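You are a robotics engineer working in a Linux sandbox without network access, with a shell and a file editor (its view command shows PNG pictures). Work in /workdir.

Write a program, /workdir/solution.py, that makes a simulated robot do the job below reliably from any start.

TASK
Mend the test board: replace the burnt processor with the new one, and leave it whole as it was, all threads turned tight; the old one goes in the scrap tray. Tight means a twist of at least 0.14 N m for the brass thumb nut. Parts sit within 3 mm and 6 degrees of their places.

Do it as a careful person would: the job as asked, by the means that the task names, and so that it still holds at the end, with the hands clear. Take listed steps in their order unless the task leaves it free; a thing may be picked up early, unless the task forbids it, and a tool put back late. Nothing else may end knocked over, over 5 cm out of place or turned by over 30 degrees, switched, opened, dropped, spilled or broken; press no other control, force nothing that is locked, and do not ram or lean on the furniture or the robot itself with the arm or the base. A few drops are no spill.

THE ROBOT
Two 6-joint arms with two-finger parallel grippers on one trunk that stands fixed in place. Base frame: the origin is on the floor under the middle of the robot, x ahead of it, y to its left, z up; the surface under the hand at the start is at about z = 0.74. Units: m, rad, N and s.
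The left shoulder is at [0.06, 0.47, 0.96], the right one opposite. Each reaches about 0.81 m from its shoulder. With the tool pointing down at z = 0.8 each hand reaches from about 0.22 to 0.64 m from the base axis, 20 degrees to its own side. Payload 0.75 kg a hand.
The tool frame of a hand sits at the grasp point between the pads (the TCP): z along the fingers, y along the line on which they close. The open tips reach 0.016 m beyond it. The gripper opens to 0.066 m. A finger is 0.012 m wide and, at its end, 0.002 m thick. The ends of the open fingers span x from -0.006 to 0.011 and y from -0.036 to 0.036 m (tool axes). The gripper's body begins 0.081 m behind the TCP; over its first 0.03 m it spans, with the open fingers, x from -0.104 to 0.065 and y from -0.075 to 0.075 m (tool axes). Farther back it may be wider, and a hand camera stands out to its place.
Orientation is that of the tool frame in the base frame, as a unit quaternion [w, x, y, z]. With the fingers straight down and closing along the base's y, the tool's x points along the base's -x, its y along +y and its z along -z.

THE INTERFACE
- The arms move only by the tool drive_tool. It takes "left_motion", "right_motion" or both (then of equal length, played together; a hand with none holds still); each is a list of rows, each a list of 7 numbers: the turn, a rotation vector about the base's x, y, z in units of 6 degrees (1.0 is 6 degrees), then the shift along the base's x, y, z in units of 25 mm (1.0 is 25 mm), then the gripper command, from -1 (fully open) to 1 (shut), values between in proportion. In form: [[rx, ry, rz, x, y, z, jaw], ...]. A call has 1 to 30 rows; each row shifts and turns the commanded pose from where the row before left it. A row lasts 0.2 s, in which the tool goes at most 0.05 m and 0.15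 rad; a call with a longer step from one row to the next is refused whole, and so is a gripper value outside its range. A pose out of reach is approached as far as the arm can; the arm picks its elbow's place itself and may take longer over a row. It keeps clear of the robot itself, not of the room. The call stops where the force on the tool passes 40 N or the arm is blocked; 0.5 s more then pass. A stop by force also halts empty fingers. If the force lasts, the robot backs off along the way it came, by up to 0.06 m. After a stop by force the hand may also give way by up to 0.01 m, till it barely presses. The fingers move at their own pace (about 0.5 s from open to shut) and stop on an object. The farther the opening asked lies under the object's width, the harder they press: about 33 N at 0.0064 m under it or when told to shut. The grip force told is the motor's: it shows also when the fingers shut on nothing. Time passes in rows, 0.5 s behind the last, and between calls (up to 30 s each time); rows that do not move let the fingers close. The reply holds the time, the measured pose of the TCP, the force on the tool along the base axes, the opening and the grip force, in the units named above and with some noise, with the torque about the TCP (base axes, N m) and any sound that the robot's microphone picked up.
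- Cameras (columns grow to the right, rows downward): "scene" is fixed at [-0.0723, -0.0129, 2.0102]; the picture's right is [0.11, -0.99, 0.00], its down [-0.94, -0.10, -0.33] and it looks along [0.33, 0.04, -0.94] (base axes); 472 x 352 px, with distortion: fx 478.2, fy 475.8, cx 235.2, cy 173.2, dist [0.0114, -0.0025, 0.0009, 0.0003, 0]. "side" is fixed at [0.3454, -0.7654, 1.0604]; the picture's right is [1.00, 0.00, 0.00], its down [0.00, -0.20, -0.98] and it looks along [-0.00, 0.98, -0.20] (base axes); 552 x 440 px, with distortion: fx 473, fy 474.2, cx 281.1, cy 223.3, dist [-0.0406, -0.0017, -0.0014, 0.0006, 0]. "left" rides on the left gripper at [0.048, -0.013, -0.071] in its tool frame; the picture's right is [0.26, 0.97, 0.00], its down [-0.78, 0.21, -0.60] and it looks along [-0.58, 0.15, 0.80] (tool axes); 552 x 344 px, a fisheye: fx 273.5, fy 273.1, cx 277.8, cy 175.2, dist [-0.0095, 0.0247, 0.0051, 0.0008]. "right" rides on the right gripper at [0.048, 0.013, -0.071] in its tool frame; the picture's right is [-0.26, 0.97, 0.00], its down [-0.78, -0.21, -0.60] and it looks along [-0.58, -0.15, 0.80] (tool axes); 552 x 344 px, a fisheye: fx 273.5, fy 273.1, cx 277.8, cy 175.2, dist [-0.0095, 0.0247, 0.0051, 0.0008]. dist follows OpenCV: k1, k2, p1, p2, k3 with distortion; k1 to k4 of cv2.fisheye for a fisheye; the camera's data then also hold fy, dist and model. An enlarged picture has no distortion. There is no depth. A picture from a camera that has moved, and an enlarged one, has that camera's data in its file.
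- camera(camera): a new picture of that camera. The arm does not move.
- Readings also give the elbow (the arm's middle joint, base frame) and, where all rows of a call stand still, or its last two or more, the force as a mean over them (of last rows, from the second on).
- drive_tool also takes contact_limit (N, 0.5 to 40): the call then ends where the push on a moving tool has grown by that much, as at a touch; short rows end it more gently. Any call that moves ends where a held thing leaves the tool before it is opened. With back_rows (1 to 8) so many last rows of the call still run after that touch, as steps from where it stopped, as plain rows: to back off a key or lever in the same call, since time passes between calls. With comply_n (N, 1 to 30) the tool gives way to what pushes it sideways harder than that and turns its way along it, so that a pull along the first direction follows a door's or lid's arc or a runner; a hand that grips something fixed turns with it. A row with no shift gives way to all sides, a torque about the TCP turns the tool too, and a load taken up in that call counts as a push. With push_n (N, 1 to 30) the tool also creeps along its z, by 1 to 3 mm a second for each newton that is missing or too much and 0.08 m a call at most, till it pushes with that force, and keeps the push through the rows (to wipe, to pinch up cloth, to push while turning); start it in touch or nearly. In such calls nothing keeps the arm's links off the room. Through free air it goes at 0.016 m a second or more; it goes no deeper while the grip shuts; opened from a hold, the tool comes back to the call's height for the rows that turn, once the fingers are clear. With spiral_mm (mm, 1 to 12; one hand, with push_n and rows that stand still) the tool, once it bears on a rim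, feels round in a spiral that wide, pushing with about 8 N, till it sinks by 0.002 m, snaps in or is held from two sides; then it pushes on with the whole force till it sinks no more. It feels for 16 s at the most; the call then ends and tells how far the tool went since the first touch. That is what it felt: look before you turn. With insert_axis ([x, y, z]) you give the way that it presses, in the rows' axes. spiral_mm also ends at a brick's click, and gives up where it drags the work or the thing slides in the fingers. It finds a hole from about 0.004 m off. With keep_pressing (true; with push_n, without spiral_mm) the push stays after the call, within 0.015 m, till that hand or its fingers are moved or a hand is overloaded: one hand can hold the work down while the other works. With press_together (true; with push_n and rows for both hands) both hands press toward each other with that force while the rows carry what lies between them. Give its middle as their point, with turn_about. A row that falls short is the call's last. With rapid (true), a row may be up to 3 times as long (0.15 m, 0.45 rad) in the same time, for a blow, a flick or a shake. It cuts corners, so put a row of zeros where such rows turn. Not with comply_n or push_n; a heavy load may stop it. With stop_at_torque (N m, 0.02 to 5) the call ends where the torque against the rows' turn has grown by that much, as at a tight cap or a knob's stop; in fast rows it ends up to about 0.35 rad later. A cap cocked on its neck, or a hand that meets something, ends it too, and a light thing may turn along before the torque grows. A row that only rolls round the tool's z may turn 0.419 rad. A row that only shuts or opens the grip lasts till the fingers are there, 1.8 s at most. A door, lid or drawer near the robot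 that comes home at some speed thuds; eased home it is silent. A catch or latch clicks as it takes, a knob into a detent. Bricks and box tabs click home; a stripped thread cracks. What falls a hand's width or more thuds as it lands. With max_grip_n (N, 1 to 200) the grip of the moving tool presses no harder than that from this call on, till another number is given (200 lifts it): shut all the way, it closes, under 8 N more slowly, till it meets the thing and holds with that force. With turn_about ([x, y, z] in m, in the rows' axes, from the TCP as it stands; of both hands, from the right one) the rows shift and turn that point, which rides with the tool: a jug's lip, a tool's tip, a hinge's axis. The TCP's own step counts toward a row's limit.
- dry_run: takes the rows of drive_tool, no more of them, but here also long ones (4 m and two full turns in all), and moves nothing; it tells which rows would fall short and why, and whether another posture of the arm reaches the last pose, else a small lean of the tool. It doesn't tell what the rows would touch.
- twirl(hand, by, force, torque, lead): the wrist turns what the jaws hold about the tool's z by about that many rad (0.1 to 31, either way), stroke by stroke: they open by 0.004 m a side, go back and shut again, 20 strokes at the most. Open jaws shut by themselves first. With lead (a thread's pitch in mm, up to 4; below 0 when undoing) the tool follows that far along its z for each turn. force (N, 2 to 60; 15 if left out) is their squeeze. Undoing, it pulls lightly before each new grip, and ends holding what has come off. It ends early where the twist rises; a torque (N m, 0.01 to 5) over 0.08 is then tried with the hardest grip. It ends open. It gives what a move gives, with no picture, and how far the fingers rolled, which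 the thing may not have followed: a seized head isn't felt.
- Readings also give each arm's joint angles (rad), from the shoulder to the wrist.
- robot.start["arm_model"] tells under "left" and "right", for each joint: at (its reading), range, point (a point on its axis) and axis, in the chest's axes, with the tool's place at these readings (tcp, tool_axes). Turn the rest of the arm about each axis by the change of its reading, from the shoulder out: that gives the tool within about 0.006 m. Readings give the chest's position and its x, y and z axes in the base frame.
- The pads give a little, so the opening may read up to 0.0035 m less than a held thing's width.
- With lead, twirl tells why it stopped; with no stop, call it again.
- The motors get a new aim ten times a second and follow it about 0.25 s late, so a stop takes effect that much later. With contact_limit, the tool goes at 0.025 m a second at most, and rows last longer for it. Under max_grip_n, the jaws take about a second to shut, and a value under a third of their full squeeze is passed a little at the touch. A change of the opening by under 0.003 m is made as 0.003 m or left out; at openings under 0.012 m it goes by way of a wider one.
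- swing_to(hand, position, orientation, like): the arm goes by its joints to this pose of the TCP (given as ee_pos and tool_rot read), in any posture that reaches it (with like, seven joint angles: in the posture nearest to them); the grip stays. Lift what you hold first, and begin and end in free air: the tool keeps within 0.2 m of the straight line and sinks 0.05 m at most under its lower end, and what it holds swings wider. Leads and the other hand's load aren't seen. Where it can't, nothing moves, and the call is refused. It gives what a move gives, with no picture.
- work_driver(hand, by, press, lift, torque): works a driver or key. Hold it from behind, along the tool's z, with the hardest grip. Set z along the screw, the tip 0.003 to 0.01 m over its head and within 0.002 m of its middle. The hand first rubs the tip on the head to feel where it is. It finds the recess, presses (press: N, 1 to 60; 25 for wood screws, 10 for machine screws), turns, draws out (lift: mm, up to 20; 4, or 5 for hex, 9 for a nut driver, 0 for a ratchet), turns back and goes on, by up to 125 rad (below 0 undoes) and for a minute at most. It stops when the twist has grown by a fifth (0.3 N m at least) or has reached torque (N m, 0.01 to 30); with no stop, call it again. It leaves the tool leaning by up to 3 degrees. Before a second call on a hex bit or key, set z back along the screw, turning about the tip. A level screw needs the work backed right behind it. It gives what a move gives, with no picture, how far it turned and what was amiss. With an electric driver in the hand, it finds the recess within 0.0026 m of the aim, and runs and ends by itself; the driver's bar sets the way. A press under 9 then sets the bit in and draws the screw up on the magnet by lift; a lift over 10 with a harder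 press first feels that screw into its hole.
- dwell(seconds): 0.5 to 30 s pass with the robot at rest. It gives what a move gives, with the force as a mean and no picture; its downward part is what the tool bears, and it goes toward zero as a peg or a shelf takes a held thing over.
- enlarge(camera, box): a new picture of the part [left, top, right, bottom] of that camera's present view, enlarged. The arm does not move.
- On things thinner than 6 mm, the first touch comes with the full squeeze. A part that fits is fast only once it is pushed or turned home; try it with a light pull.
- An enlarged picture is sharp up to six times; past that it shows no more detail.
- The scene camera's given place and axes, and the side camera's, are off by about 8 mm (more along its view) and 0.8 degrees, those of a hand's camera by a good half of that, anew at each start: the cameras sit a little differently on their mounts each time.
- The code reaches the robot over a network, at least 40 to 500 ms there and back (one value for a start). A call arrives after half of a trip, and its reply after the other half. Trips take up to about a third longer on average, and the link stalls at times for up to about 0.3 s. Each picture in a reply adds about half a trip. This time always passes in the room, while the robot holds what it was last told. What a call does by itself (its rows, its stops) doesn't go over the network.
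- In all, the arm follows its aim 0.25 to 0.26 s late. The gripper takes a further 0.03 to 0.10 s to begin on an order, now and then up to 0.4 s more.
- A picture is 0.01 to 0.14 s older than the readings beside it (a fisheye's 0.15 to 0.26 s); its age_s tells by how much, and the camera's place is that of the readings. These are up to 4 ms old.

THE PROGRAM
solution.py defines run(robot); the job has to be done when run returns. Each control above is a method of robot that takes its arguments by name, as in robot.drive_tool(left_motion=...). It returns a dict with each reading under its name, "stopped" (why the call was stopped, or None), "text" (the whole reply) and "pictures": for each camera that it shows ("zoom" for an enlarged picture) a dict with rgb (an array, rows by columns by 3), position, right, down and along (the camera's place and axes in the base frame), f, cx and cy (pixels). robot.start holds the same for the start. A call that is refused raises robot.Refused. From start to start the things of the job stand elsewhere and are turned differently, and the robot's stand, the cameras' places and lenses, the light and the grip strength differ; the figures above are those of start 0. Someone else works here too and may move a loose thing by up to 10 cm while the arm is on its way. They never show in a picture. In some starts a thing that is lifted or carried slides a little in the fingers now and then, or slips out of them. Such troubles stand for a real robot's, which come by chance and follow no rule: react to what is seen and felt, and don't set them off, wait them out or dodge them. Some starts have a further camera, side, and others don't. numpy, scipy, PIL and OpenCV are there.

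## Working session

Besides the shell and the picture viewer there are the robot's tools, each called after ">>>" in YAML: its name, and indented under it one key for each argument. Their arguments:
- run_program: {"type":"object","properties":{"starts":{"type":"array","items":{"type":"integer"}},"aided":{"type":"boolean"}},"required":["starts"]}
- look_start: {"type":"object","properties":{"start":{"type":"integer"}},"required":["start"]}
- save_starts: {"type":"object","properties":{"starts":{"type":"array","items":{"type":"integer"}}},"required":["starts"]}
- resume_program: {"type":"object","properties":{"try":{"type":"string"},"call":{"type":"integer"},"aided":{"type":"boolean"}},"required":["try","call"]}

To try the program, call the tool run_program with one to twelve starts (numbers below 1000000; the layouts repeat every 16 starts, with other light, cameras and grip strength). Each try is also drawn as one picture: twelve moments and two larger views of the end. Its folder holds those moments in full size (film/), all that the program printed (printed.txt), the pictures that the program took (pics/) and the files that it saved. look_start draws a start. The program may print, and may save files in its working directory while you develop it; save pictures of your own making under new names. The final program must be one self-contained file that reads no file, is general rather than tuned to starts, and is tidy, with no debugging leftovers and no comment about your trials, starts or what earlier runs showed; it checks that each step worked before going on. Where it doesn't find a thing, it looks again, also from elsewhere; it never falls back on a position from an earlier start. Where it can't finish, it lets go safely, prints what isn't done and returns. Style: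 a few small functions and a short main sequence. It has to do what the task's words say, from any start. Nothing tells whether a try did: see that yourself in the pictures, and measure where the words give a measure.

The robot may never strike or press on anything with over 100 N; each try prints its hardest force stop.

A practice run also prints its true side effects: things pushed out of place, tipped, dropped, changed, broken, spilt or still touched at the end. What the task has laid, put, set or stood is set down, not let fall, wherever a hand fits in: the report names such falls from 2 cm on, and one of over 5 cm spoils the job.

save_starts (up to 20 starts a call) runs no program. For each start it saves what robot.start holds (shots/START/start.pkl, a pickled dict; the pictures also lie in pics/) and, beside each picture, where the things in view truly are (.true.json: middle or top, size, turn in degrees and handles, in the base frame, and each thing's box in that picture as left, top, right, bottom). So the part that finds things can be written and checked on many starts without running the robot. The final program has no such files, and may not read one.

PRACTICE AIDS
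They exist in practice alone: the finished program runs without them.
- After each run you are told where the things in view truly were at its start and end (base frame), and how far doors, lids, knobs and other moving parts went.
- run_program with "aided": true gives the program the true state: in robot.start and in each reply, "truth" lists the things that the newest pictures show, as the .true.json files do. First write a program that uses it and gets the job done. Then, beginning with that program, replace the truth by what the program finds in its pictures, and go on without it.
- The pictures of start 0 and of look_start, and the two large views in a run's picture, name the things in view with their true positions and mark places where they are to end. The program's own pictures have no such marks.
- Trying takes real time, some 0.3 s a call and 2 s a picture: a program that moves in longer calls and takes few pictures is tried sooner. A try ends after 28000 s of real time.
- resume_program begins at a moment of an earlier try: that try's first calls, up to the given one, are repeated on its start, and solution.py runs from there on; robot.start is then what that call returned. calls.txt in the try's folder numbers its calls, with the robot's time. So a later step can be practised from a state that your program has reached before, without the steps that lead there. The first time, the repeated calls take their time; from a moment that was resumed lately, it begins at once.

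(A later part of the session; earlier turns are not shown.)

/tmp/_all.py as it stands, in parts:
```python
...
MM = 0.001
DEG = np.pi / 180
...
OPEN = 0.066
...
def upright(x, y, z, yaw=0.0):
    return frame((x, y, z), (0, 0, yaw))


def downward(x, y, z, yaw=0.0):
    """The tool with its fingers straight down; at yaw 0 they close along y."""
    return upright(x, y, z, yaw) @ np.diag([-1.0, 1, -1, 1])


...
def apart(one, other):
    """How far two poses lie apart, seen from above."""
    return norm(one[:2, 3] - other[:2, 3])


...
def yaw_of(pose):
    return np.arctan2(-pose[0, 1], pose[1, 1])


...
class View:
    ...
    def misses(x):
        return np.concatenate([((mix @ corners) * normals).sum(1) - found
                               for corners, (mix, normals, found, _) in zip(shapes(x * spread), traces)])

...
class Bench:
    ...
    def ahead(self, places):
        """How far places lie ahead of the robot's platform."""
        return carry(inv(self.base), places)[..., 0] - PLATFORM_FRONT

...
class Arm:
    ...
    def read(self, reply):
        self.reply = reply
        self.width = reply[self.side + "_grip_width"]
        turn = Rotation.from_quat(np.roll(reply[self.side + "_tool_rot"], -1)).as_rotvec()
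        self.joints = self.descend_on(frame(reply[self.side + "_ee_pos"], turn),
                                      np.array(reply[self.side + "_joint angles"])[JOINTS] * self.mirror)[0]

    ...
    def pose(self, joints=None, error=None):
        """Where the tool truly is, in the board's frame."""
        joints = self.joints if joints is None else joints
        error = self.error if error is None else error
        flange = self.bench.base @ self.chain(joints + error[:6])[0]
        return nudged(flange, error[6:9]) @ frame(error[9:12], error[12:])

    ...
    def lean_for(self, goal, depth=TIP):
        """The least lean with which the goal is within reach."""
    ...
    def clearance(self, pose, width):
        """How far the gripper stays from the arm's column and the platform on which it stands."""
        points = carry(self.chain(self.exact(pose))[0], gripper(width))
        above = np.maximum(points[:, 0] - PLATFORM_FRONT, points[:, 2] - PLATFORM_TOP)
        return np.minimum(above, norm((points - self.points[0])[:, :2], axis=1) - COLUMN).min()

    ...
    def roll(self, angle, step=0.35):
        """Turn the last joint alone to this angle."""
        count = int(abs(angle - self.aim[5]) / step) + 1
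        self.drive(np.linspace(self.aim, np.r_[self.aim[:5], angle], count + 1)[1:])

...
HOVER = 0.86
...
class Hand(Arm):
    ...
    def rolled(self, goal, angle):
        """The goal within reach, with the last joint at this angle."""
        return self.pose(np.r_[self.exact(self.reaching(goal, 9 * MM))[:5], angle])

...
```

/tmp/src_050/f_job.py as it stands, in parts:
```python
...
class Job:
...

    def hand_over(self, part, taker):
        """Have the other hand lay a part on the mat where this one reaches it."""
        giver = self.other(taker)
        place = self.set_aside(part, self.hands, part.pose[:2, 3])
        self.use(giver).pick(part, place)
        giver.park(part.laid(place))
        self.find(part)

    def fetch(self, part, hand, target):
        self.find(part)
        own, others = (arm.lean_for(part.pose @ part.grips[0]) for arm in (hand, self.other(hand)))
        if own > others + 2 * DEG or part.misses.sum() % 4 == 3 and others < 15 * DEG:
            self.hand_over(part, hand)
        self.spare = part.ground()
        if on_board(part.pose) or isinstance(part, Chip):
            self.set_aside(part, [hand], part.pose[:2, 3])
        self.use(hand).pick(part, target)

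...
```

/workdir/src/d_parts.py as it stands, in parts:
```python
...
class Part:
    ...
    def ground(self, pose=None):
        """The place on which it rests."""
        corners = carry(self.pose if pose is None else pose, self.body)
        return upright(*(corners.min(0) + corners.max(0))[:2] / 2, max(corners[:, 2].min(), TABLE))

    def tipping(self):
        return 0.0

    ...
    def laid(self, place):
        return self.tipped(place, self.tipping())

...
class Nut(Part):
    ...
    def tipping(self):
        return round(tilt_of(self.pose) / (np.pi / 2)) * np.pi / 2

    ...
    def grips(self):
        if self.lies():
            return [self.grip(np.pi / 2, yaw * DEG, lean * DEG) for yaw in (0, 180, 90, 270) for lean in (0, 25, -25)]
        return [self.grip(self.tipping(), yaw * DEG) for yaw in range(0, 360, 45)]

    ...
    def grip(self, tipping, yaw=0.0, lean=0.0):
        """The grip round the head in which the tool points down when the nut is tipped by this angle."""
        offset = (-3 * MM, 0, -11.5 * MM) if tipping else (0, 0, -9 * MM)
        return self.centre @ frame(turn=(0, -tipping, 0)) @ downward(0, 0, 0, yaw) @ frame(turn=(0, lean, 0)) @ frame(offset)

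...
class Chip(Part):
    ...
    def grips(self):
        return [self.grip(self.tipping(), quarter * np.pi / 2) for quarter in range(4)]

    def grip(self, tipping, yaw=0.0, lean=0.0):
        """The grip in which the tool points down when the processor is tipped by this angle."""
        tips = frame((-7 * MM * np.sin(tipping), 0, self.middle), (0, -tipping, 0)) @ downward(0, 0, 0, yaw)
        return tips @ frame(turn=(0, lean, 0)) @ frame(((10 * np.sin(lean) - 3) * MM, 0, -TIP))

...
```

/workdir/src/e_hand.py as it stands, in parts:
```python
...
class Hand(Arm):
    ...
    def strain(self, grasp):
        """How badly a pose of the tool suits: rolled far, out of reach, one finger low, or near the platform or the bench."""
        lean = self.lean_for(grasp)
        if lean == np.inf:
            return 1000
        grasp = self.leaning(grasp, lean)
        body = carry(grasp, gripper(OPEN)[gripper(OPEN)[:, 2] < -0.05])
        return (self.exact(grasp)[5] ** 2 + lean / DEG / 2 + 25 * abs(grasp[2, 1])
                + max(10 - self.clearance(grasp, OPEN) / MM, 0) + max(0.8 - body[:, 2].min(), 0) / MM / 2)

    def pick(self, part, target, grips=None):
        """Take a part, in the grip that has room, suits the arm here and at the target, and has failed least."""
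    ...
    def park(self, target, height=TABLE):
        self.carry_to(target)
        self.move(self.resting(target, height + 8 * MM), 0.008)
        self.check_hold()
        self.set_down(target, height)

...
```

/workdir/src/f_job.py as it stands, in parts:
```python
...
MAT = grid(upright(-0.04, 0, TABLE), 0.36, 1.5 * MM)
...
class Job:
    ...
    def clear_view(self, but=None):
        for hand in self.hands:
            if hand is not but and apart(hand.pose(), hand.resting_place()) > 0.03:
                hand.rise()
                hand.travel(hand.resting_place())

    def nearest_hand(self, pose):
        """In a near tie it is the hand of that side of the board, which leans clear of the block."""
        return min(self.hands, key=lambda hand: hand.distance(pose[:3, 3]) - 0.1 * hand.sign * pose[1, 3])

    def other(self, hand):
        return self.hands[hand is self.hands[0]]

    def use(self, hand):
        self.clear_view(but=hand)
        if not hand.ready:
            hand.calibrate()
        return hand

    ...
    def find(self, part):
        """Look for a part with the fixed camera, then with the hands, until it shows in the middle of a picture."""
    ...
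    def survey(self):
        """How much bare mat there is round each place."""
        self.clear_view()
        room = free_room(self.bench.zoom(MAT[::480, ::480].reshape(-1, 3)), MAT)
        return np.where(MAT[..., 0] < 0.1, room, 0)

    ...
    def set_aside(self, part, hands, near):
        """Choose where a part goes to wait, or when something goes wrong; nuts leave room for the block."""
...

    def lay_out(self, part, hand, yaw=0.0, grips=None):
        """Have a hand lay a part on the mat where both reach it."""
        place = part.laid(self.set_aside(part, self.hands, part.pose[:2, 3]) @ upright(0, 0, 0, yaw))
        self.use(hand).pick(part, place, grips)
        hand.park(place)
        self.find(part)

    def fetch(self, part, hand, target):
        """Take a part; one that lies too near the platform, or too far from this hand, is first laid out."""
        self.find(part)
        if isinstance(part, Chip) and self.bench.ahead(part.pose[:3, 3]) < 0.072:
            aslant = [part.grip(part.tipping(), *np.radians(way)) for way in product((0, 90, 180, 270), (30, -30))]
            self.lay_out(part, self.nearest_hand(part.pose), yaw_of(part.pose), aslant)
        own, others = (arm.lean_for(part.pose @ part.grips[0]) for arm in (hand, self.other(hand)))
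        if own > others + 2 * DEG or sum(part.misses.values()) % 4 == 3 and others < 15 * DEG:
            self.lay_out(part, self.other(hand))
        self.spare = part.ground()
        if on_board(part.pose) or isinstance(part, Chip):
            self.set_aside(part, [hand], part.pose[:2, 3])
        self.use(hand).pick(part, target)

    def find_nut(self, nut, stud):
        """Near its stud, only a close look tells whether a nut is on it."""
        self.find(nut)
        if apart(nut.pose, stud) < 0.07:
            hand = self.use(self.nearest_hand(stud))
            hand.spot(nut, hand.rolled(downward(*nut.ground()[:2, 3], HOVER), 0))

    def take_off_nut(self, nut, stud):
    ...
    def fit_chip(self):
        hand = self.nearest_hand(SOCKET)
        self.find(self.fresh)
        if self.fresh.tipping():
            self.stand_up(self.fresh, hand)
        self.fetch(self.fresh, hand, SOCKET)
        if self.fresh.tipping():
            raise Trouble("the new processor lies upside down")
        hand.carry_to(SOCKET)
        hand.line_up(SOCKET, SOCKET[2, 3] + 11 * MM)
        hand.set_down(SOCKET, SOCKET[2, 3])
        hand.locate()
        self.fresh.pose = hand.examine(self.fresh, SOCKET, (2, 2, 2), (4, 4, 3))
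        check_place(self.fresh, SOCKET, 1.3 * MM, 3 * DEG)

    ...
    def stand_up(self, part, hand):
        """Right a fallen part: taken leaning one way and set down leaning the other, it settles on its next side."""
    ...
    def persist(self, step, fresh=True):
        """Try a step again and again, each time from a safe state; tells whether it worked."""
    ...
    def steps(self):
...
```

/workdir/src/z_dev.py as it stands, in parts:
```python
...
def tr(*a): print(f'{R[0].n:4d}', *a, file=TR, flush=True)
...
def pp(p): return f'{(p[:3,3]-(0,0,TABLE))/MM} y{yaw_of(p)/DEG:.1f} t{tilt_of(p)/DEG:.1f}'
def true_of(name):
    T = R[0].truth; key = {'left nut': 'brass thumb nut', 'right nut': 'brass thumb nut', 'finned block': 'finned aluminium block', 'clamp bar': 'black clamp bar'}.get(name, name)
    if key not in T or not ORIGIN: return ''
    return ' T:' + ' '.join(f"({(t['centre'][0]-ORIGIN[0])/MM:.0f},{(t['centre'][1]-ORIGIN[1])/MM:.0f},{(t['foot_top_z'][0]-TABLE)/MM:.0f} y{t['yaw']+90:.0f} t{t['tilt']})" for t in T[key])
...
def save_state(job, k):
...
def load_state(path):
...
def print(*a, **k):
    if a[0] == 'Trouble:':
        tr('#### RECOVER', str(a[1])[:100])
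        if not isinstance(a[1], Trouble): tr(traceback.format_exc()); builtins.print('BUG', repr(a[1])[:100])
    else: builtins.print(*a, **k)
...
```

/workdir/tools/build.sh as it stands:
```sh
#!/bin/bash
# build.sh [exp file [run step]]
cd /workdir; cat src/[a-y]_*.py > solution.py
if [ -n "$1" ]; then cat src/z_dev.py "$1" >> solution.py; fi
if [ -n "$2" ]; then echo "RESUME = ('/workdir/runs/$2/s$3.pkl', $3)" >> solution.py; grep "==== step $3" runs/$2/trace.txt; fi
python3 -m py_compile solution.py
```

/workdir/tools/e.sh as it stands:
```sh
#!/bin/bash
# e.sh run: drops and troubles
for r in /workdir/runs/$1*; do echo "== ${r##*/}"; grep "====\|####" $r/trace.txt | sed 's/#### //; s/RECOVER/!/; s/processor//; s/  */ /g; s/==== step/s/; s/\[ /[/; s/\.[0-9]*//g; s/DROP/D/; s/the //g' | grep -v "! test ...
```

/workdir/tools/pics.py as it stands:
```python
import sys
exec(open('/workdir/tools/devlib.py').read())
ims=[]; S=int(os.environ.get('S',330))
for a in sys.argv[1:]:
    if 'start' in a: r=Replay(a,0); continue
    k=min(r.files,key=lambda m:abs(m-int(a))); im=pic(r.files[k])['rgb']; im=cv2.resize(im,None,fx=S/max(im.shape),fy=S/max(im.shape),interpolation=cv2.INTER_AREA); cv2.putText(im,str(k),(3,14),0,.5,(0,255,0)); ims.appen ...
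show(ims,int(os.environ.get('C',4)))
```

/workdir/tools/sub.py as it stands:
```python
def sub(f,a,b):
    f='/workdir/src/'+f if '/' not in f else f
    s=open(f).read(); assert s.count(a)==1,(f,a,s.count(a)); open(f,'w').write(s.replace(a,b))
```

```bash
cd /workdir && python3 - <<'E'
exec(open('/workdir/tools/devlib.py').read())
for run,a,b,side in (('073_start221',579,586,'right'),('071_start214',324,329,'right')):
    L=pickle.load(open(f'runs/{run}/log.pkl','rb'))
    for n,name,kw,r in L:
        if a<=n<=b:
            s=side; rows=kw.get(s+'_motion')
            print(n,name,len(rows) if rows else '',np.sum(rows,0)[:6]*([6]*3+[25]*3) if rows else '',np.array(r[s+'_ee_pos'])*1000,'F',r[s+'_force'],(np.array(r[s+'_joint angles'])*1000).astype(int), r[s+'_grip_width'])
            if r['stopped']: print(r['text'][:700])
E
grep -h "passed its limit" runs/0[5-7]*/trace.txt | grep "!!" | wc -l; ls -d runs/0[5-7]*/trace.txt | wc -l; grep "passed its limit" runs/0[5-7]*/trace.txt | grep "!!" | cut -c1-90
```

```text
579 drive_tool 1 [ 0.43 -0.17 -0.02  0.6   1.51 -1.94] [265.5  64.4 756.1] F [-2.8, -7.3, 6.3] [1225 1038    0  892  -68 1197 -379] 0.0277
580 drive_tool 1 [ 0.55 -0.21 -0.07  0.72  1.92 -1.91] [266.   65.8 756.1] F [-4.6, -13.3, 10.1] [1225 1040    0  890  -68 1192 -382] 0.0277
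581 drive_tool 1 [-0.19  0.07 -0.   -0.23 -0.64 -2.04] [266.1  66.8 756.1] F [-0.4, -1.6, 10.5] [1225 1038    0  890  -68 1187 -384] 0.0277
582 drive_tool 1 [-0.18  0.07 -0.   -0.23 -0.63 -2.03] [266.2  67.2 756.1] F [1.9, 5.2, 13.9] [1225 1038    0  892  -68 1183 -386] 0.0277
583 drive_tool 1 [ 1.07 -0.38  0.    1.33  3.69 11.49] [266.4  67.4 756.3] F [-3.0, -10.1, 1.7] [1225 1038    0  890  -68 1183 -384] 0.0277
584 drive_tool 1 [0. 0. 0. 0. 0. 0.] [266.5  68.  756.9] F [1.2, 1.5, -0.3] [1225 1038    0  890  -66 1182 -374] 0.0389
time: 690.4
left_ee_pos: [0.3039, 0.5188, 1.0206]
left_tool_rot: [0.017, -0.133, 0.991, -0.007]
left_force: [1.4, -0.3, -0.1]
left_mean force: [0.69, 0.06, -0.1]
left_torque: [0.01, -0.02, 0.01]
left_grip_width: 0.0417
left_grasp_force: 0.1
left_joint angles: [-0.209, -0.377, 0.0, 2.084, 0.016, 1.403, 0.054]
left_elbow: [0.0061, 0.4582, 1.2609]
right_ee_pos: [0.2665, 0.068, 0.7569]
right_tool_rot: [-0.027, 0.724, -0.689, 0.021]
right_force: [1.2, 1.5, -0.3]
right_mean force: [-4.4, -10.28, 3.96]
right_torque: [-0.13, 0.15, -0.1]
right_grip_width: 0.0389
right_grasp_force: 0.0
right_joint angles: [1.225, 1.038, 0.0, 0.89, -0.066, 1.182, -0.374]
right_elbow: [0.1581, -0.198, 1.061]
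right joint
585 swing_to   [266.8  68.  756.6] F [5.8, 14.3, -1.3] [1225 1038    0  892  -68 1180 -368] 0.0389
586 drive_tool 1 [0. 0. 0. 0. 0. 0.] [266.   68.  756.2] F [4.7, 14.1, -2.6] [1227 1037    0  894  -68 1178 -368] 0.0417
19
76
runs/055_start134/trace.txt: 913    !! [drive_tool] stopped in row 6 (left hand): the forc
runs/055_start134/trace.txt: 915    !! [drive_tool] stopped in row 5 (left hand): the forc
runs/055_start134/trace.txt: 917    !! [drive_tool] stopped in row 5 (left hand): the forc
runs/055_start134/trace.txt: 919    !! [drive_tool] stopped in row 4 (left hand): the forc
runs/055_start134/trace.txt: 921    !! [drive_tool] stopped in row 5 (left hand): the forc
runs/055_start134/trace.txt: 969    !! [drive_tool] stopped in row 6 (left hand): the forc
runs/055_start134/trace.txt: 971    !! [drive_tool] stopped in row 4 (left hand): the forc
runs/055_start136/trace.txt: 667    !! [drive_tool] stopped in row 1 (left hand): the forc
runs/064_start231/trace.txt: 176    !! [drive_tool] stopped in row 4 (left hand): the forc
runs/064_start231/trace.txt: 179    !! [drive_tool] stopped in row 4 (left hand): the forc
runs/064_start231/trace.txt: 180    !! [swing_to] stopped (left hand): the force on the to
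runs/064_start231/trace.txt: 438    !! [drive_tool] stopped in row 4 (left hand): the forc
runs/064_start231/trace.txt: 441    !! [drive_tool] stopped in row 4 (left hand): the forc
runs/064_start231/trace.txt: 444    !! [drive_tool] stopped in row 4 (left hand): the forc
runs/064_start231/trace.txt: 447    !! [drive_tool] stopped in row 3 (left hand): the forc
runs/064_start231/trace.txt: 581    !! [drive_tool] stopped in row 6 (left hand): the forc
runs/064_start332/trace.txt: 856    !! [drive_tool] stopped in row 6 (left hand): the forc
runs/071_start214/trace.txt: 327    !! [drive_tool] stopped in row 27 (right hand): the fo
runs/073_start221/trace.txt: 584    !! [drive_tool] stopped in row 1 (right hand): the forTraceback (most recent call last):
  File "<stdin>", line 7, in <module>
KeyError: 'right_ee_pos'
```

```bash
cd /workdir && python3 - <<'E'
exec(open('/workdir/tools/sub.py').read())
s=open('src/f_job.py').read()
a=s.index('    def lay_out('); b=s.index('        self.spare = part.ground()')
s=s[:a]+'''    def hand_over(self, part, taker):
        """Have the other hand lay a part on the mat where this one reaches it, if there is such a place."""
        try:
            place = part.laid(self.set_aside(part, self.hands, part.pose[:2, 3]))
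        except Trouble:
            return
        giver = self.use(self.other(taker))
        giver.pick(part, place)
        giver.park(place)
        self.find(part)

    def fetch(self, part, hand, target):
        self.find(part)
        own, others = (arm.lean_for(part.pose @ part.grips[0]) for arm in (hand, self.other(hand)))
        if own > others + 2 * DEG or sum(part.misses.values()) % 4 == 3 and others < 15 * DEG:
            self.hand_over(part, hand)
'''+s[b:]
open('src/f_job.py','w').write(s)
sub('d_parts.py','''        return [self.grip(self.tipping(), quarter * np.pi / 2) for quarter in range(4)]
''','''        return [self.grip(self.tipping(), yaw * DEG, lean * DEG) for yaw in (0, 90, 180, 270) for lean in (0, 30, -30)]

    def handicap(self, choice):
        """It is taken aslant only where there is no room above it."""
        return self.misses[choice] + (choice % 3 > 0)
''')
sub('e_hand.py','''+ max(10 - self.clearance(grasp, OPEN) / MM, 0)''','''+ 3 * max(8 - self.clearance(grasp, OPEN) / MM, 0)''')
E
cat > exp/near.py <<'E'
RESUME = None
import random
def put_near(job, chip):
    hand = job.nearest_hand(chip.pose); job.find(chip)
    room = job.survey(); want = RND.uniform(0.028, 0.065)
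    ok = (abs(job.bench.ahead(MAT) - want) < 0.002) & (abs(MAT[..., 1] + 0.08) < 0.15) & (np.roll(room, -14, 0) > 0.03)
    options = []
    for spot in RND.sample(list(MAT[ok]), min(ok.sum(), 6)):
        place = chip.laid(upright(*spot, yaw_of(chip.pose) + RND.uniform(-0.7, 0.7)))
        for hand in job.hands:
            if min(hand.strain(chip.pose @ g) + hand.strain(place @ g) for g in chip.grips) < 22: options.append((hand, place))
    if not options: return tr('#### no option')
    hand, place = options[0]; job.spare = chip.ground()
    job.use(hand).pick(chip, place); hand.park(place); job.clear_view(); job.robot.camera(camera='scene')
    tr(f'#### PUT {chip.name} ahead {want/MM:.0f} {pp(place)}', true_of(chip.name))
def experiment(robot):
    global RND
    RND = random.Random(int(robot.start['left_ee_pos'][0] * 1e4) + int(robot.start['right_force'][0] * 10))
    job, first = (load_state(RESUME[0]), RESUME[1]) if RESUME else (Job(robot), 0)
    for k, (_, step) in list(enumerate(job.steps()))[first:6]:
        if k: save_state(job, k)
        tr(f'==== step {k}')
        for c in range({4: 1, 5: 4}.get(k, 1)):
            if k in (4, 5): job.persist(lambda: put_near(job, job.burnt if k == 4 else job.fresh))
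            if not job.persist(step): return print('FAILED at', k)
    print('DONE')
E
tools/build.sh exp/near.py
```

```text
(no output)
```

>>> run_program:
  starts: [217,224,221,218]
  aided: true

```text
start 217: the program ran to its end; ended at 1330 s after 1184 calls; force stops 0; side effects: none; picture: runs/074_start217/film.png
truly, at the start (base frame, m): new processor middle [0.297, -0.039, 0.755], turned -92.0 degrees; finned aluminium block middle [0.412, 0.112, 0.78], turned -90.0 degrees; black clamp bar middle [0.412, 0.112, 0.773], turned -90.0 degrees; brass thumb nut middle [0.412, 0.172, 0.788], turned -90.0 degrees; brass thumb nut middle [0.412, 0.052, 0.788], turned -90.0 degrees; rig scrap top [0.424, -0.088, 0.744], turned -56.0 degrees; pink chip rest middle [0.297, -0.039, 0.746], turned -92.0 degrees; scrap tray middle [0.424, -0.088, 0.751], turned -56.0 degrees; pink chip rest middle [0.262, 0.317, 0.746], turned -90.0 degrees; swab tube middle [0.315, 0.507, 0.781], turned -90.0 degrees; black blower middle [0.267, -0.265, 0.745], turned -98.0 degrees; disk caddy middle [0.387, -0.263, 0.745], turned -87.0 degrees; green swab lid middle [0.315, 0.563, 0.748], turned -90.0 degrees; yellow dusting brush middle [0.315, 0.62, 0.785], turned -90.0 degrees; test board leaflet middle [0.679, 0.023, 0.873], turned -96.0 degrees; copper heat pipe middle [0.497, -0.358, 0.753], turned -90.0 degrees
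truly, at the end (base frame, m): new processor middle [0.412, 0.112, 0.761], turned -90.0 degrees; finned aluminium block middle [0.256, 0.149, 0.757], turned -91.0 degrees; black clamp bar middle [0.256, 0.147, 0.75], turned -91.0 degrees; brass thumb nut middle [0.353, 0.263, 0.75], turned 74.0 degrees; brass thumb nut middle [0.358, -0.023, 0.75], turned 71.0 degrees; burnt processor middle [0.415, -0.096, 0.746], turned -56.0 degrees; rig scrap top [0.424, -0.088, 0.744], turned -56.0 degrees; pink chip rest middle [0.297, -0.039, 0.746], turned -92.0 degrees; scrap tray middle [0.424, -0.088, 0.751], turned -56.0 degrees; test board leaflet middle [0.679, 0.023, 0.873], turned -96.0 degrees; blue main board middle [0.327, -0.41, 0.748], turned -88.0 degrees; disk caddy middle [0.387, -0.263, 0.745], turned -87.0 degrees; black blower middle [0.267, -0.265, 0.745], turned -98.0 degrees; pink cooler rest middle [0.497, -0.36, 0.748], turned -90.0 degrees; copper heat pipe middle [0.497, -0.358, 0.753], turned -90.0 degrees; right lid hinge middle [0.597, -0.465, 0.766], turned -85.0 degrees
DONE

start 224: the program ran to its end; ended at 1291 s after 1171 calls; force stops 0; side effects: none; picture: runs/074_start224/film.png
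truly, at the start (base frame, m): new processor middle [0.267, 0.008, 0.755], turned -86.0 degrees; finned aluminium block middle [0.412, 0.112, 0.78], turned -90.0 degrees; black clamp bar middle [0.412, 0.112, 0.773], turned -90.0 degrees; brass thumb nut middle [0.412, 0.172, 0.788], turned -90.0 degrees; brass thumb nut middle [0.412, 0.052, 0.788], turned -90.0 degrees; rig scrap top [0.437, -0.088, 0.744], turned -90.0 degrees; pink chip rest middle [0.262, 0.317, 0.746], turned -90.0 degrees; scrap tray middle [0.437, -0.088, 0.751], turned -90.0 degrees; pink chip rest middle [0.267, 0.008, 0.746], turned -86.0 degrees; disk caddy middle [0.387, -0.263, 0.745], turned -87.0 degrees; black blower middle [0.267, -0.265, 0.745], turned -98.0 degrees; swab tube middle [0.315, 0.507, 0.781], turned -90.0 degrees; copper heat pipe middle [0.497, -0.358, 0.753], turned -90.0 degrees; pink cooler rest middle [0.497, -0.36, 0.748], turned -90.0 degrees; blue main board middle [0.327, -0.41, 0.748], turned -88.0 degrees; test board leaflet middle [0.689, 0.059, 0.873], turned -72.0 degrees
truly, at the end (base frame, m): new processor middle [0.412, 0.112, 0.761], turned -90.0 degrees; finned aluminium block middle [0.252, 0.153, 0.757], turned -90.0 degrees; black clamp bar middle [0.252, 0.153, 0.75], turned -90.0 degrees; brass thumb nut middle [0.355, 0.262, 0.75], turned 59.0 degrees; brass thumb nut middle [0.343, -0.022, 0.75], turned 78.0 degrees; burnt processor middle [0.429, -0.1, 0.746], turned -90.0 degrees; rig scrap top [0.437, -0.088, 0.744], turned -90.0 degrees; pink chip rest middle [0.267, 0.008, 0.746], turned -86.0 degrees; scrap tray middle [0.437, -0.088, 0.751], turned -90.0 degrees; pink chip rest middle [0.262, 0.317, 0.746], turned -90.0 degrees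; test board leaflet middle [0.689, 0.059, 0.873], turned -72.0 degrees; blue main board middle [0.327, -0.41, 0.748], turned -88.0 degrees; black blower middle [0.267, -0.265, 0.745], turned -98.0 degrees; pink cooler rest middle [0.497, -0.36, 0.748], turned -90.0 degrees; disk caddy middle [0.387, -0.263, 0.745], turned -87.0 degrees; copper heat pipe middle [0.497, -0.358, 0.753], turned -90.0 degrees
DONE

start 221: the program ran to its end; ended at 927 s after 709 calls; force stops 0; side effects: none; picture: runs/074_start221/film.png
truly, at the start (base frame, m): new processor middle [0.278, -0.009, 0.755], turned -59.0 degrees; finned aluminium block middle [0.362, 0.212, 0.78], turned -90.0 degrees; black clamp bar middle [0.362, 0.212, 0.773], turned -90.0 degrees; brass thumb nut middle [0.362, 0.272, 0.788], turned -90.0 degrees; brass thumb nut middle [0.362, 0.152, 0.788], turned -90.0 degrees; rig scrap top [0.387, 0.012, 0.744], turned -90.0 degrees; pink chip rest middle [0.278, -0.009, 0.746], turned -59.0 degrees; scrap tray middle [0.387, 0.012, 0.751], turned -90.0 degrees; disk caddy middle [0.337, -0.163, 0.745], turned -87.0 degrees; black blower middle [0.217, -0.165, 0.745], turned -98.0 degrees; swab tube middle [0.265, 0.607, 0.781], turned -90.0 degrees; pink chip rest middle [0.212, 0.417, 0.746], turned -90.0 degrees; test board leaflet middle [0.601, 0.12, 0.873], turned -84.0 degrees; copper heat pipe middle [0.447, -0.258, 0.753], turned -90.0 degrees; green swab lid middle [0.265, 0.663, 0.748], turned -90.0 degrees; yellow dusting brush middle [0.265, 0.72, 0.785], turned -90.0 degrees
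truly, at the end (base frame, m): new processor middle [0.182, 0.29, 0.742], turned -65.0 degrees; finned aluminium block middle [0.383, 0.409, 0.757], turned -90.0 degrees; black clamp bar middle [0.383, 0.409, 0.75], turned -90.0 degrees; brass thumb nut middle [0.316, 0.345, 0.75], turned 63.0 degrees; brass thumb nut middle [0.303, 0.062, 0.75], turned 71.0 degrees; burnt processor middle [0.382, 0.023, 0.746], turned -90.0 degrees; rig scrap top [0.387, 0.012, 0.744], turned -90.0 degrees; swab tube middle [0.265, 0.607, 0.781], turned -90.0 degrees; green swab lid middle [0.265, 0.663, 0.748], turned -90.0 degrees; pink chip rest middle [0.212, 0.417, 0.746], turned -90.0 degrees; yellow dusting brush middle [0.265, 0.72, 0.785], turned -90.0 degrees; blue main board middle [0.277, -0.31, 0.748], turned -88.0 degrees; orange spray cap middle [0.265, 0.775, 0.752], turned -90.0 degrees; right lid hinge middle [0.547, -0.365, 0.766], turned -85.0 degrees; white cleaning caddy middle [0.45, 0.74, 0.754], turned -90.0 degrees; blue spray bottle middle [0.265, 0.835, 0.793], turned -90.0 degrees
FAILED at 5

start 218: the program ran to its end; ended at 834 s after 758 calls; force stops 0; side effects: none; picture: runs/074_start218/film.png
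truly, at the start (base frame, m): new processor middle [0.315, -0.034, 0.755], turned -96.0 degrees; finned aluminium block middle [0.462, 0.062, 0.78], turned -90.0 degrees; black clamp bar middle [0.462, 0.062, 0.773], turned -90.0 degrees; brass thumb nut middle [0.462, 0.122, 0.788], turned -90.0 degrees; brass thumb nut middle [0.462, 0.002, 0.788], turned -90.0 degrees; rig scrap top [0.487, -0.138, 0.744], turned -90.0 degrees; scrap tray middle [0.487, -0.138, 0.751], turned -90.0 degrees; pink chip rest middle [0.315, -0.034, 0.746], turned -96.0 degrees; disk caddy middle [0.437, -0.313, 0.745], turned -87.0 degrees; black blower middle [0.317, -0.315, 0.745], turned -98.0 degrees; pink chip rest middle [0.312, 0.267, 0.746], turned -90.0 degrees; copper heat pipe middle [0.547, -0.408, 0.753], turned -90.0 degrees; pink cooler rest middle [0.547, -0.41, 0.748], turned -90.0 degrees; blue main board middle [0.377, -0.46, 0.748], turned -88.0 degrees; test board leaflet middle [0.72, 0.113, 0.873], turned -90.0 degrees; swab tube middle [0.365, 0.457, 0.781], turned -90.0 degrees
truly, at the end (base frame, m): new processor middle [0.462, 0.062, 0.761], turned -90.0 degrees; finned aluminium block middle [0.302, 0.102, 0.757], turned -91.0 degrees; black clamp bar middle [0.303, 0.102, 0.75], turned -91.0 degrees; brass thumb nut middle [0.403, 0.212, 0.75], turned 59.0 degrees; brass thumb nut middle [0.261, -0.003, 0.75], turned 83.0 degrees; burnt processor middle [0.475, -0.145, 0.746], turned -90.0 degrees; rig scrap top [0.486, -0.138, 0.744], turned -90.0 degrees; pink chip rest middle [0.315, -0.034, 0.746], turned -96.0 degrees; scrap tray middle [0.486, -0.138, 0.751], turned -90.0 degrees; test board leaflet middle [0.72, 0.113, 0.873], turned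 -90.0 degrees; pink chip rest middle [0.312, 0.267, 0.746], turned -90.0 degrees; blue main board middle [0.377, -0.46, 0.748], turned -88.0 degrees; black blower middle [0.317, -0.315, 0.745], turned -98.0 degrees; disk caddy middle [0.437, -0.313, 0.745], turned -87.0 degrees; pink cooler rest middle [0.547, -0.41, 0.748], turned -90.0 degrees; copper heat pipe middle [0.547, -0.408, 0.753], turned -90.0 degrees
DONE
```

```bash
cd /workdir && tools/e.sh 074 150; grep -n "!!" runs/074*/trace.txt | cut -c1-220 | head -20
```

```text
== 074_start217

s4 441 PUT burnt ahead 39 [-203 -117 0 ] y-34 t0 T:(-203,-117,0 y-34 t0)
s5 572 PUT new ahead 37 [-203 -210 0 ] y-14 t0 T:(-204,-211,0 y-14 t0)
s5 587 ! new is not as it should be+
s5 647 ! fingers missed new 
s5 818 PUT new ahead 41 [-200 -118 0 ] y-30 t0 T:(-200,-118,0 y-30 t0)
s5 947 PUT new ahead 42 [-199 -66 0] y-25 t0 T:(-198,-66,0 y-26 t0)
s51063 PUT new ahead 49 [-191 -225 0 ] y7 t0 T:(-190,-227,0 y7 t0)
== 074_start218

s4 373 no option++++
== 074_start221

s4 422 PUT burnt ahead 50 [-134 -135 0 ] y35 t0 T:(-134,-137,0 y35 t0)
s5 537 PUT new ahead 42 [-142 -141 0] y41 t0 T:(-141,-142,0 y41 t0)
s5 657 PUT new ahead 28 [-154 -13 0 ] y22 t0 T:(-153,-15,0 y22 t0)
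s5 676 ! new is not as it should be
s5 693 ! there is no room to turn new over++++++++
== 074_start224

s4 428 ! something is in way at burnt 
s4 511 PUT burnt ahead 62 [-188 -201 0 ] y5 t0 T:(-189,-200,0 y5 t0)
s5 638 PUT new ahead 33 [-215 -187 0 ] y18 t0 T:(-214,-187,0 y20 t0)
s5 760 PUT new ahead 55 [-193 -202 0 ] y-128 t0 T:(-192,-203,0 y232 t0)
s5 881 PUT new ahead 51 [-199 -226 0 ] y3 t0 T:(-198,-226,0 y4 t0)
s5 956 ! stopped in row 10 (left hand): held thing left tool; commanded pose is now measured 
s51097 PUT new ahead 45 [-205 -178 0 ] y-6 t0 T:(-203,-179,0 y-7 t0)
runs/074_start217/trace.txt:192: 584    !! [drive_tool] None left hand out of reach, approached as far as the arm can=row 8 (row 8: the arm would meet the robot's body; short by 0.007 m and 0.0 rad)
runs/074_start217/trace.txt:200: 606    !! [drive_tool] None left hand out of reach, approached as far as the arm can=row 7 (row 7: the arm would meet the robot's body; short by 0.006 m and 0.0 rad)
runs/074_start224/trace.txt:141: 416    !! [drive_tool] None left hand out of reach, approached as far as the arm can=row 1 (row 1: the arm would meet the robot's body; short by 0.009 m and 0.017 rad)
runs/074_start224/trace.txt:308: 955    !! [drive_tool] stopped in row 10 (left hand): the held thing left the tool; the commanded pose is now the
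```

```bash
cd /workdir && awk '$1>=572 && $1<=660' runs/074_start217/trace.txt | grep -v "set_aside\|xx\|check_hold" | cut -c1-200 | head -30; echo; awk '$1>=657 && $1<=700' runs/074_start221/trace.txt | grep -v "xx" | cut -c1-220 | head -20; S=300 python3 tools/pics.py 074_start221 658 667 676 692
```

```text
 572 #### PUT new processor ahead 37 [-203.5 -210.     0. ] y-14.4 t0.0  T:(-204,-211,0 y-14 t0)
 573 find: new processor [-203.2 -210.8    0. ] y-14.9 t0.0 T:(-204,-211,0 y-14 t0)
 574 find: new processor [-203.3 -210.8    0. ] y-15.3 t0.0 T:(-204,-211,0 y-14 t0)
 581 fit: new processor [-204.3 -211.    -0.2] y-14.1 t2.8 d[-0.3  0.1 -0.2] m0.79 of 25 T:(-204,-211,0 y-14 t0)
 584    !! [drive_tool] None left hand out of reach, approached as far as the arm can=row 8 (row 8: the arm would meet the robot's body; short by 0.007 m and 0.0 rad)
 586 locate: FAILED
 587 fit: FAIL new processor [-203.5 -211.3   -1.3] y-14.3 t0.2 d[ 0.8 -0.3 -1.1] m0.13 of 1 T:(-204,-211,0 y-14 t0)
 587 #### RECOVER the new processor is not as it should be
 595 find: new processor [-200.8 -211.8    0. ] y-14.0 t0.0 T:(-204,-211,0 y-14 t0)
 596 find: new processor [-204.1 -210.9    0. ] y-14.0 t0.0 T:(-204,-211,0 y-14 t0)
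 603 fit: new processor [-204.2 -210.9   -0.1] y-14.0 t3.3 d[ 0.2 -0.  -0.1] m0.88 of 1 T:(-204,-211,0 y-14 t0)
 606    !! [drive_tool] None left hand out of reach, approached as far as the arm can=row 7 (row 7: the arm would meet the robot's body; short by 0.006 m and 0.0 rad)
 608 locate: FAILED
 609 fit: FAIL new processor [-204.1 -210.5   -1.6] y-12.7 t0.4 d[ 0.1  0.5 -1.5] m0.12 of 1 T:(-204,-211,0 y-14 t0)
 609 #### RECOVER the new processor is not as it should be
 617 find: new processor [-200.4 -211.9    0. ] y-13.8 t0.0 T:(-204,-211,0 y-14 t0)
 618 find: new processor [-203.6 -211.     0. ] y-14.3 t0.0 T:(-204,-211,0 y-14 t0)
 625 fit: new processor [-204.4 -210.8   -0.1] y-14.1 t2.2 d[ 0.1 -0.  -0.1] m0.88 of 1 T:(-204,-211,0 y-14 t0)
 630 locate: FAILED
 631 fit: new processor [-205.3 -210.5    0.2] y-14.2 t0.6 d[-0.9  0.4  0.3] m0.89 of 1 T:(-204,-211,0 y-14 t0)
 645 sink: 0.0,1.3,16.3 1.2,1.1,14.2 -1.1,-0.5,15.3 -0.6,1.5,11.3 -3.0,0.2,11.4 -3.1,-0.3,10.1 -1.7,0.5,9.7 -1.5,0.5,9.2 -2.3,2.2,9.2 -4.9,3.2,9.2 -4.9,3.6,8.7 F0.4
 645 lower: l [-203.1 -205.1   20.9] y-15.5 t154.4 F[  9.4 -19.8   0.4] w32.4 g0.1 off [-2.8  3.1  3.7]
 647 #### RECOVER the fingers missed the new processor
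 656 find: new processor [-204.5 -222.2    0. ] y-12.7 t0.0 T:(-208,-221,0 y-13 t0)
 657 find: new processor [-207.  -221.6    0. ] y-13.2 t0.0 T:(-208,-221,0 y-13 t0)

 657 #### PUT new processor ahead 28 [-154.   -13.5    0. ] y22.4 t0.0  T:(-153,-15,0 y22 t0)
 658 find: new processor [-152.8  -14.4    0.1] y22.3 t0.0 T:(-153,-15,0 y22 t0)
 659 find: new processor [-152.8  -14.3    0.1] y22.0 t0.0 T:(-153,-15,0 y22 t0)
 660 set_aside: new processor [ -97. -144.    0.] y-0.0 t0.0
 666 fit: new processor [-153.   -14.4   -0.4] y22.4 t2.0 d[ 0.1  0.1 -0.5] m0.91 of 1 T:(-153,-15,0 y22 t0)
 675 locate: FAILED
 676 fit: FAIL new processor [-153.   -14.4   -0.4] y22.4 t0.0 d[ 0. -0.  0.] m0.00 of 1 T:(-180,78,0 y25 t0)
 676 #### RECOVER the new processor is not as it should be
 692 find: new processor [ 58.5 314.    4.4] y-0.0 t180.0 T:(-180,78,0 y25 t0)
 693 #### RECOVER there is no room to turn the new processor over
 694 find: new processor [ 58.5 314.    4.4] y-0.0 t180.0 T:(-180,78,0 y25 t0)
 695 #### RECOVER there is no room to turn the new processor over
 696 find: new processor [ 58.5 313.8   4.4] y-0.0 t180.0 T:(-180,78,0 y25 t0)
 697 #### RECOVER there is no room to turn the new processor over
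 698 find: new processor [ 57.6 313.2   4.4] y2.5 t180.0 T:(-180,78,0 y25 t0)
 699 #### RECOVER there is no room to turn the new processor over
 700 find: new processor [ 58.6 313.9   4.4] y-0.0 t180.0 T:(-180,78,0 y25 t0)
```

View /tmp/m.png

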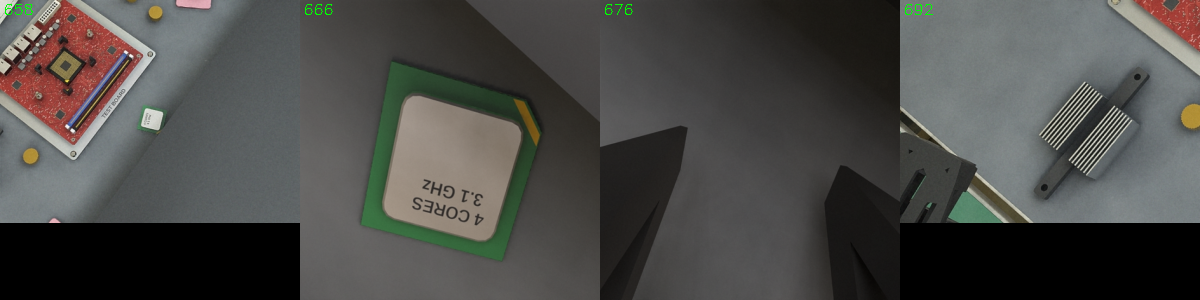

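```bash
cd /workdir && python3 - <<'E'
exec(open('/workdir/tools/sub.py').read())
sub('f_job.py','''    def find_nut(self, nut, stud):
        """Near its stud, only a close look tells whether a nut is on it."""
        self.find(nut)
        if apart(nut.pose, stud) < 0.07:
            hand = self.use(self.nearest_hand(stud))
            hand.spot(nut, hand.rolled(downward(*nut.ground()[:2, 3], HOVER), 0))
''','''    def inspect(self, part, hand):
        self.use(hand).spot(part, hand.rolled(downward(*part.ground()[:2, 3], HOVER), 0))

    def find_nut(self, nut, stud):
        """Near its stud, only a close look tells whether a nut is on it."""
        self.find(nut)
        if apart(nut.pose, stud) < 0.07:
            self.inspect(nut, self.nearest_hand(stud))
''')
sub('f_job.py','''        if self.fresh.tipping():
            self.stand_up(self.fresh, hand)
''','''        if self.fresh.tipping():
            self.inspect(self.fresh, self.nearest_hand(self.fresh.pose))
        if self.fresh.tipping():
            self.stand_up(self.fresh, hand)
''')
E
grep -n "def inspect" -A2 src/f_job.py; tools/build.sh exp/chips.py
```

```text
153:    def inspect(self, part, hand):
154-        self.use(hand).spot(part, hand.rolled(downward(*part.ground()[:2, 3], HOVER), 0))
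155-
```

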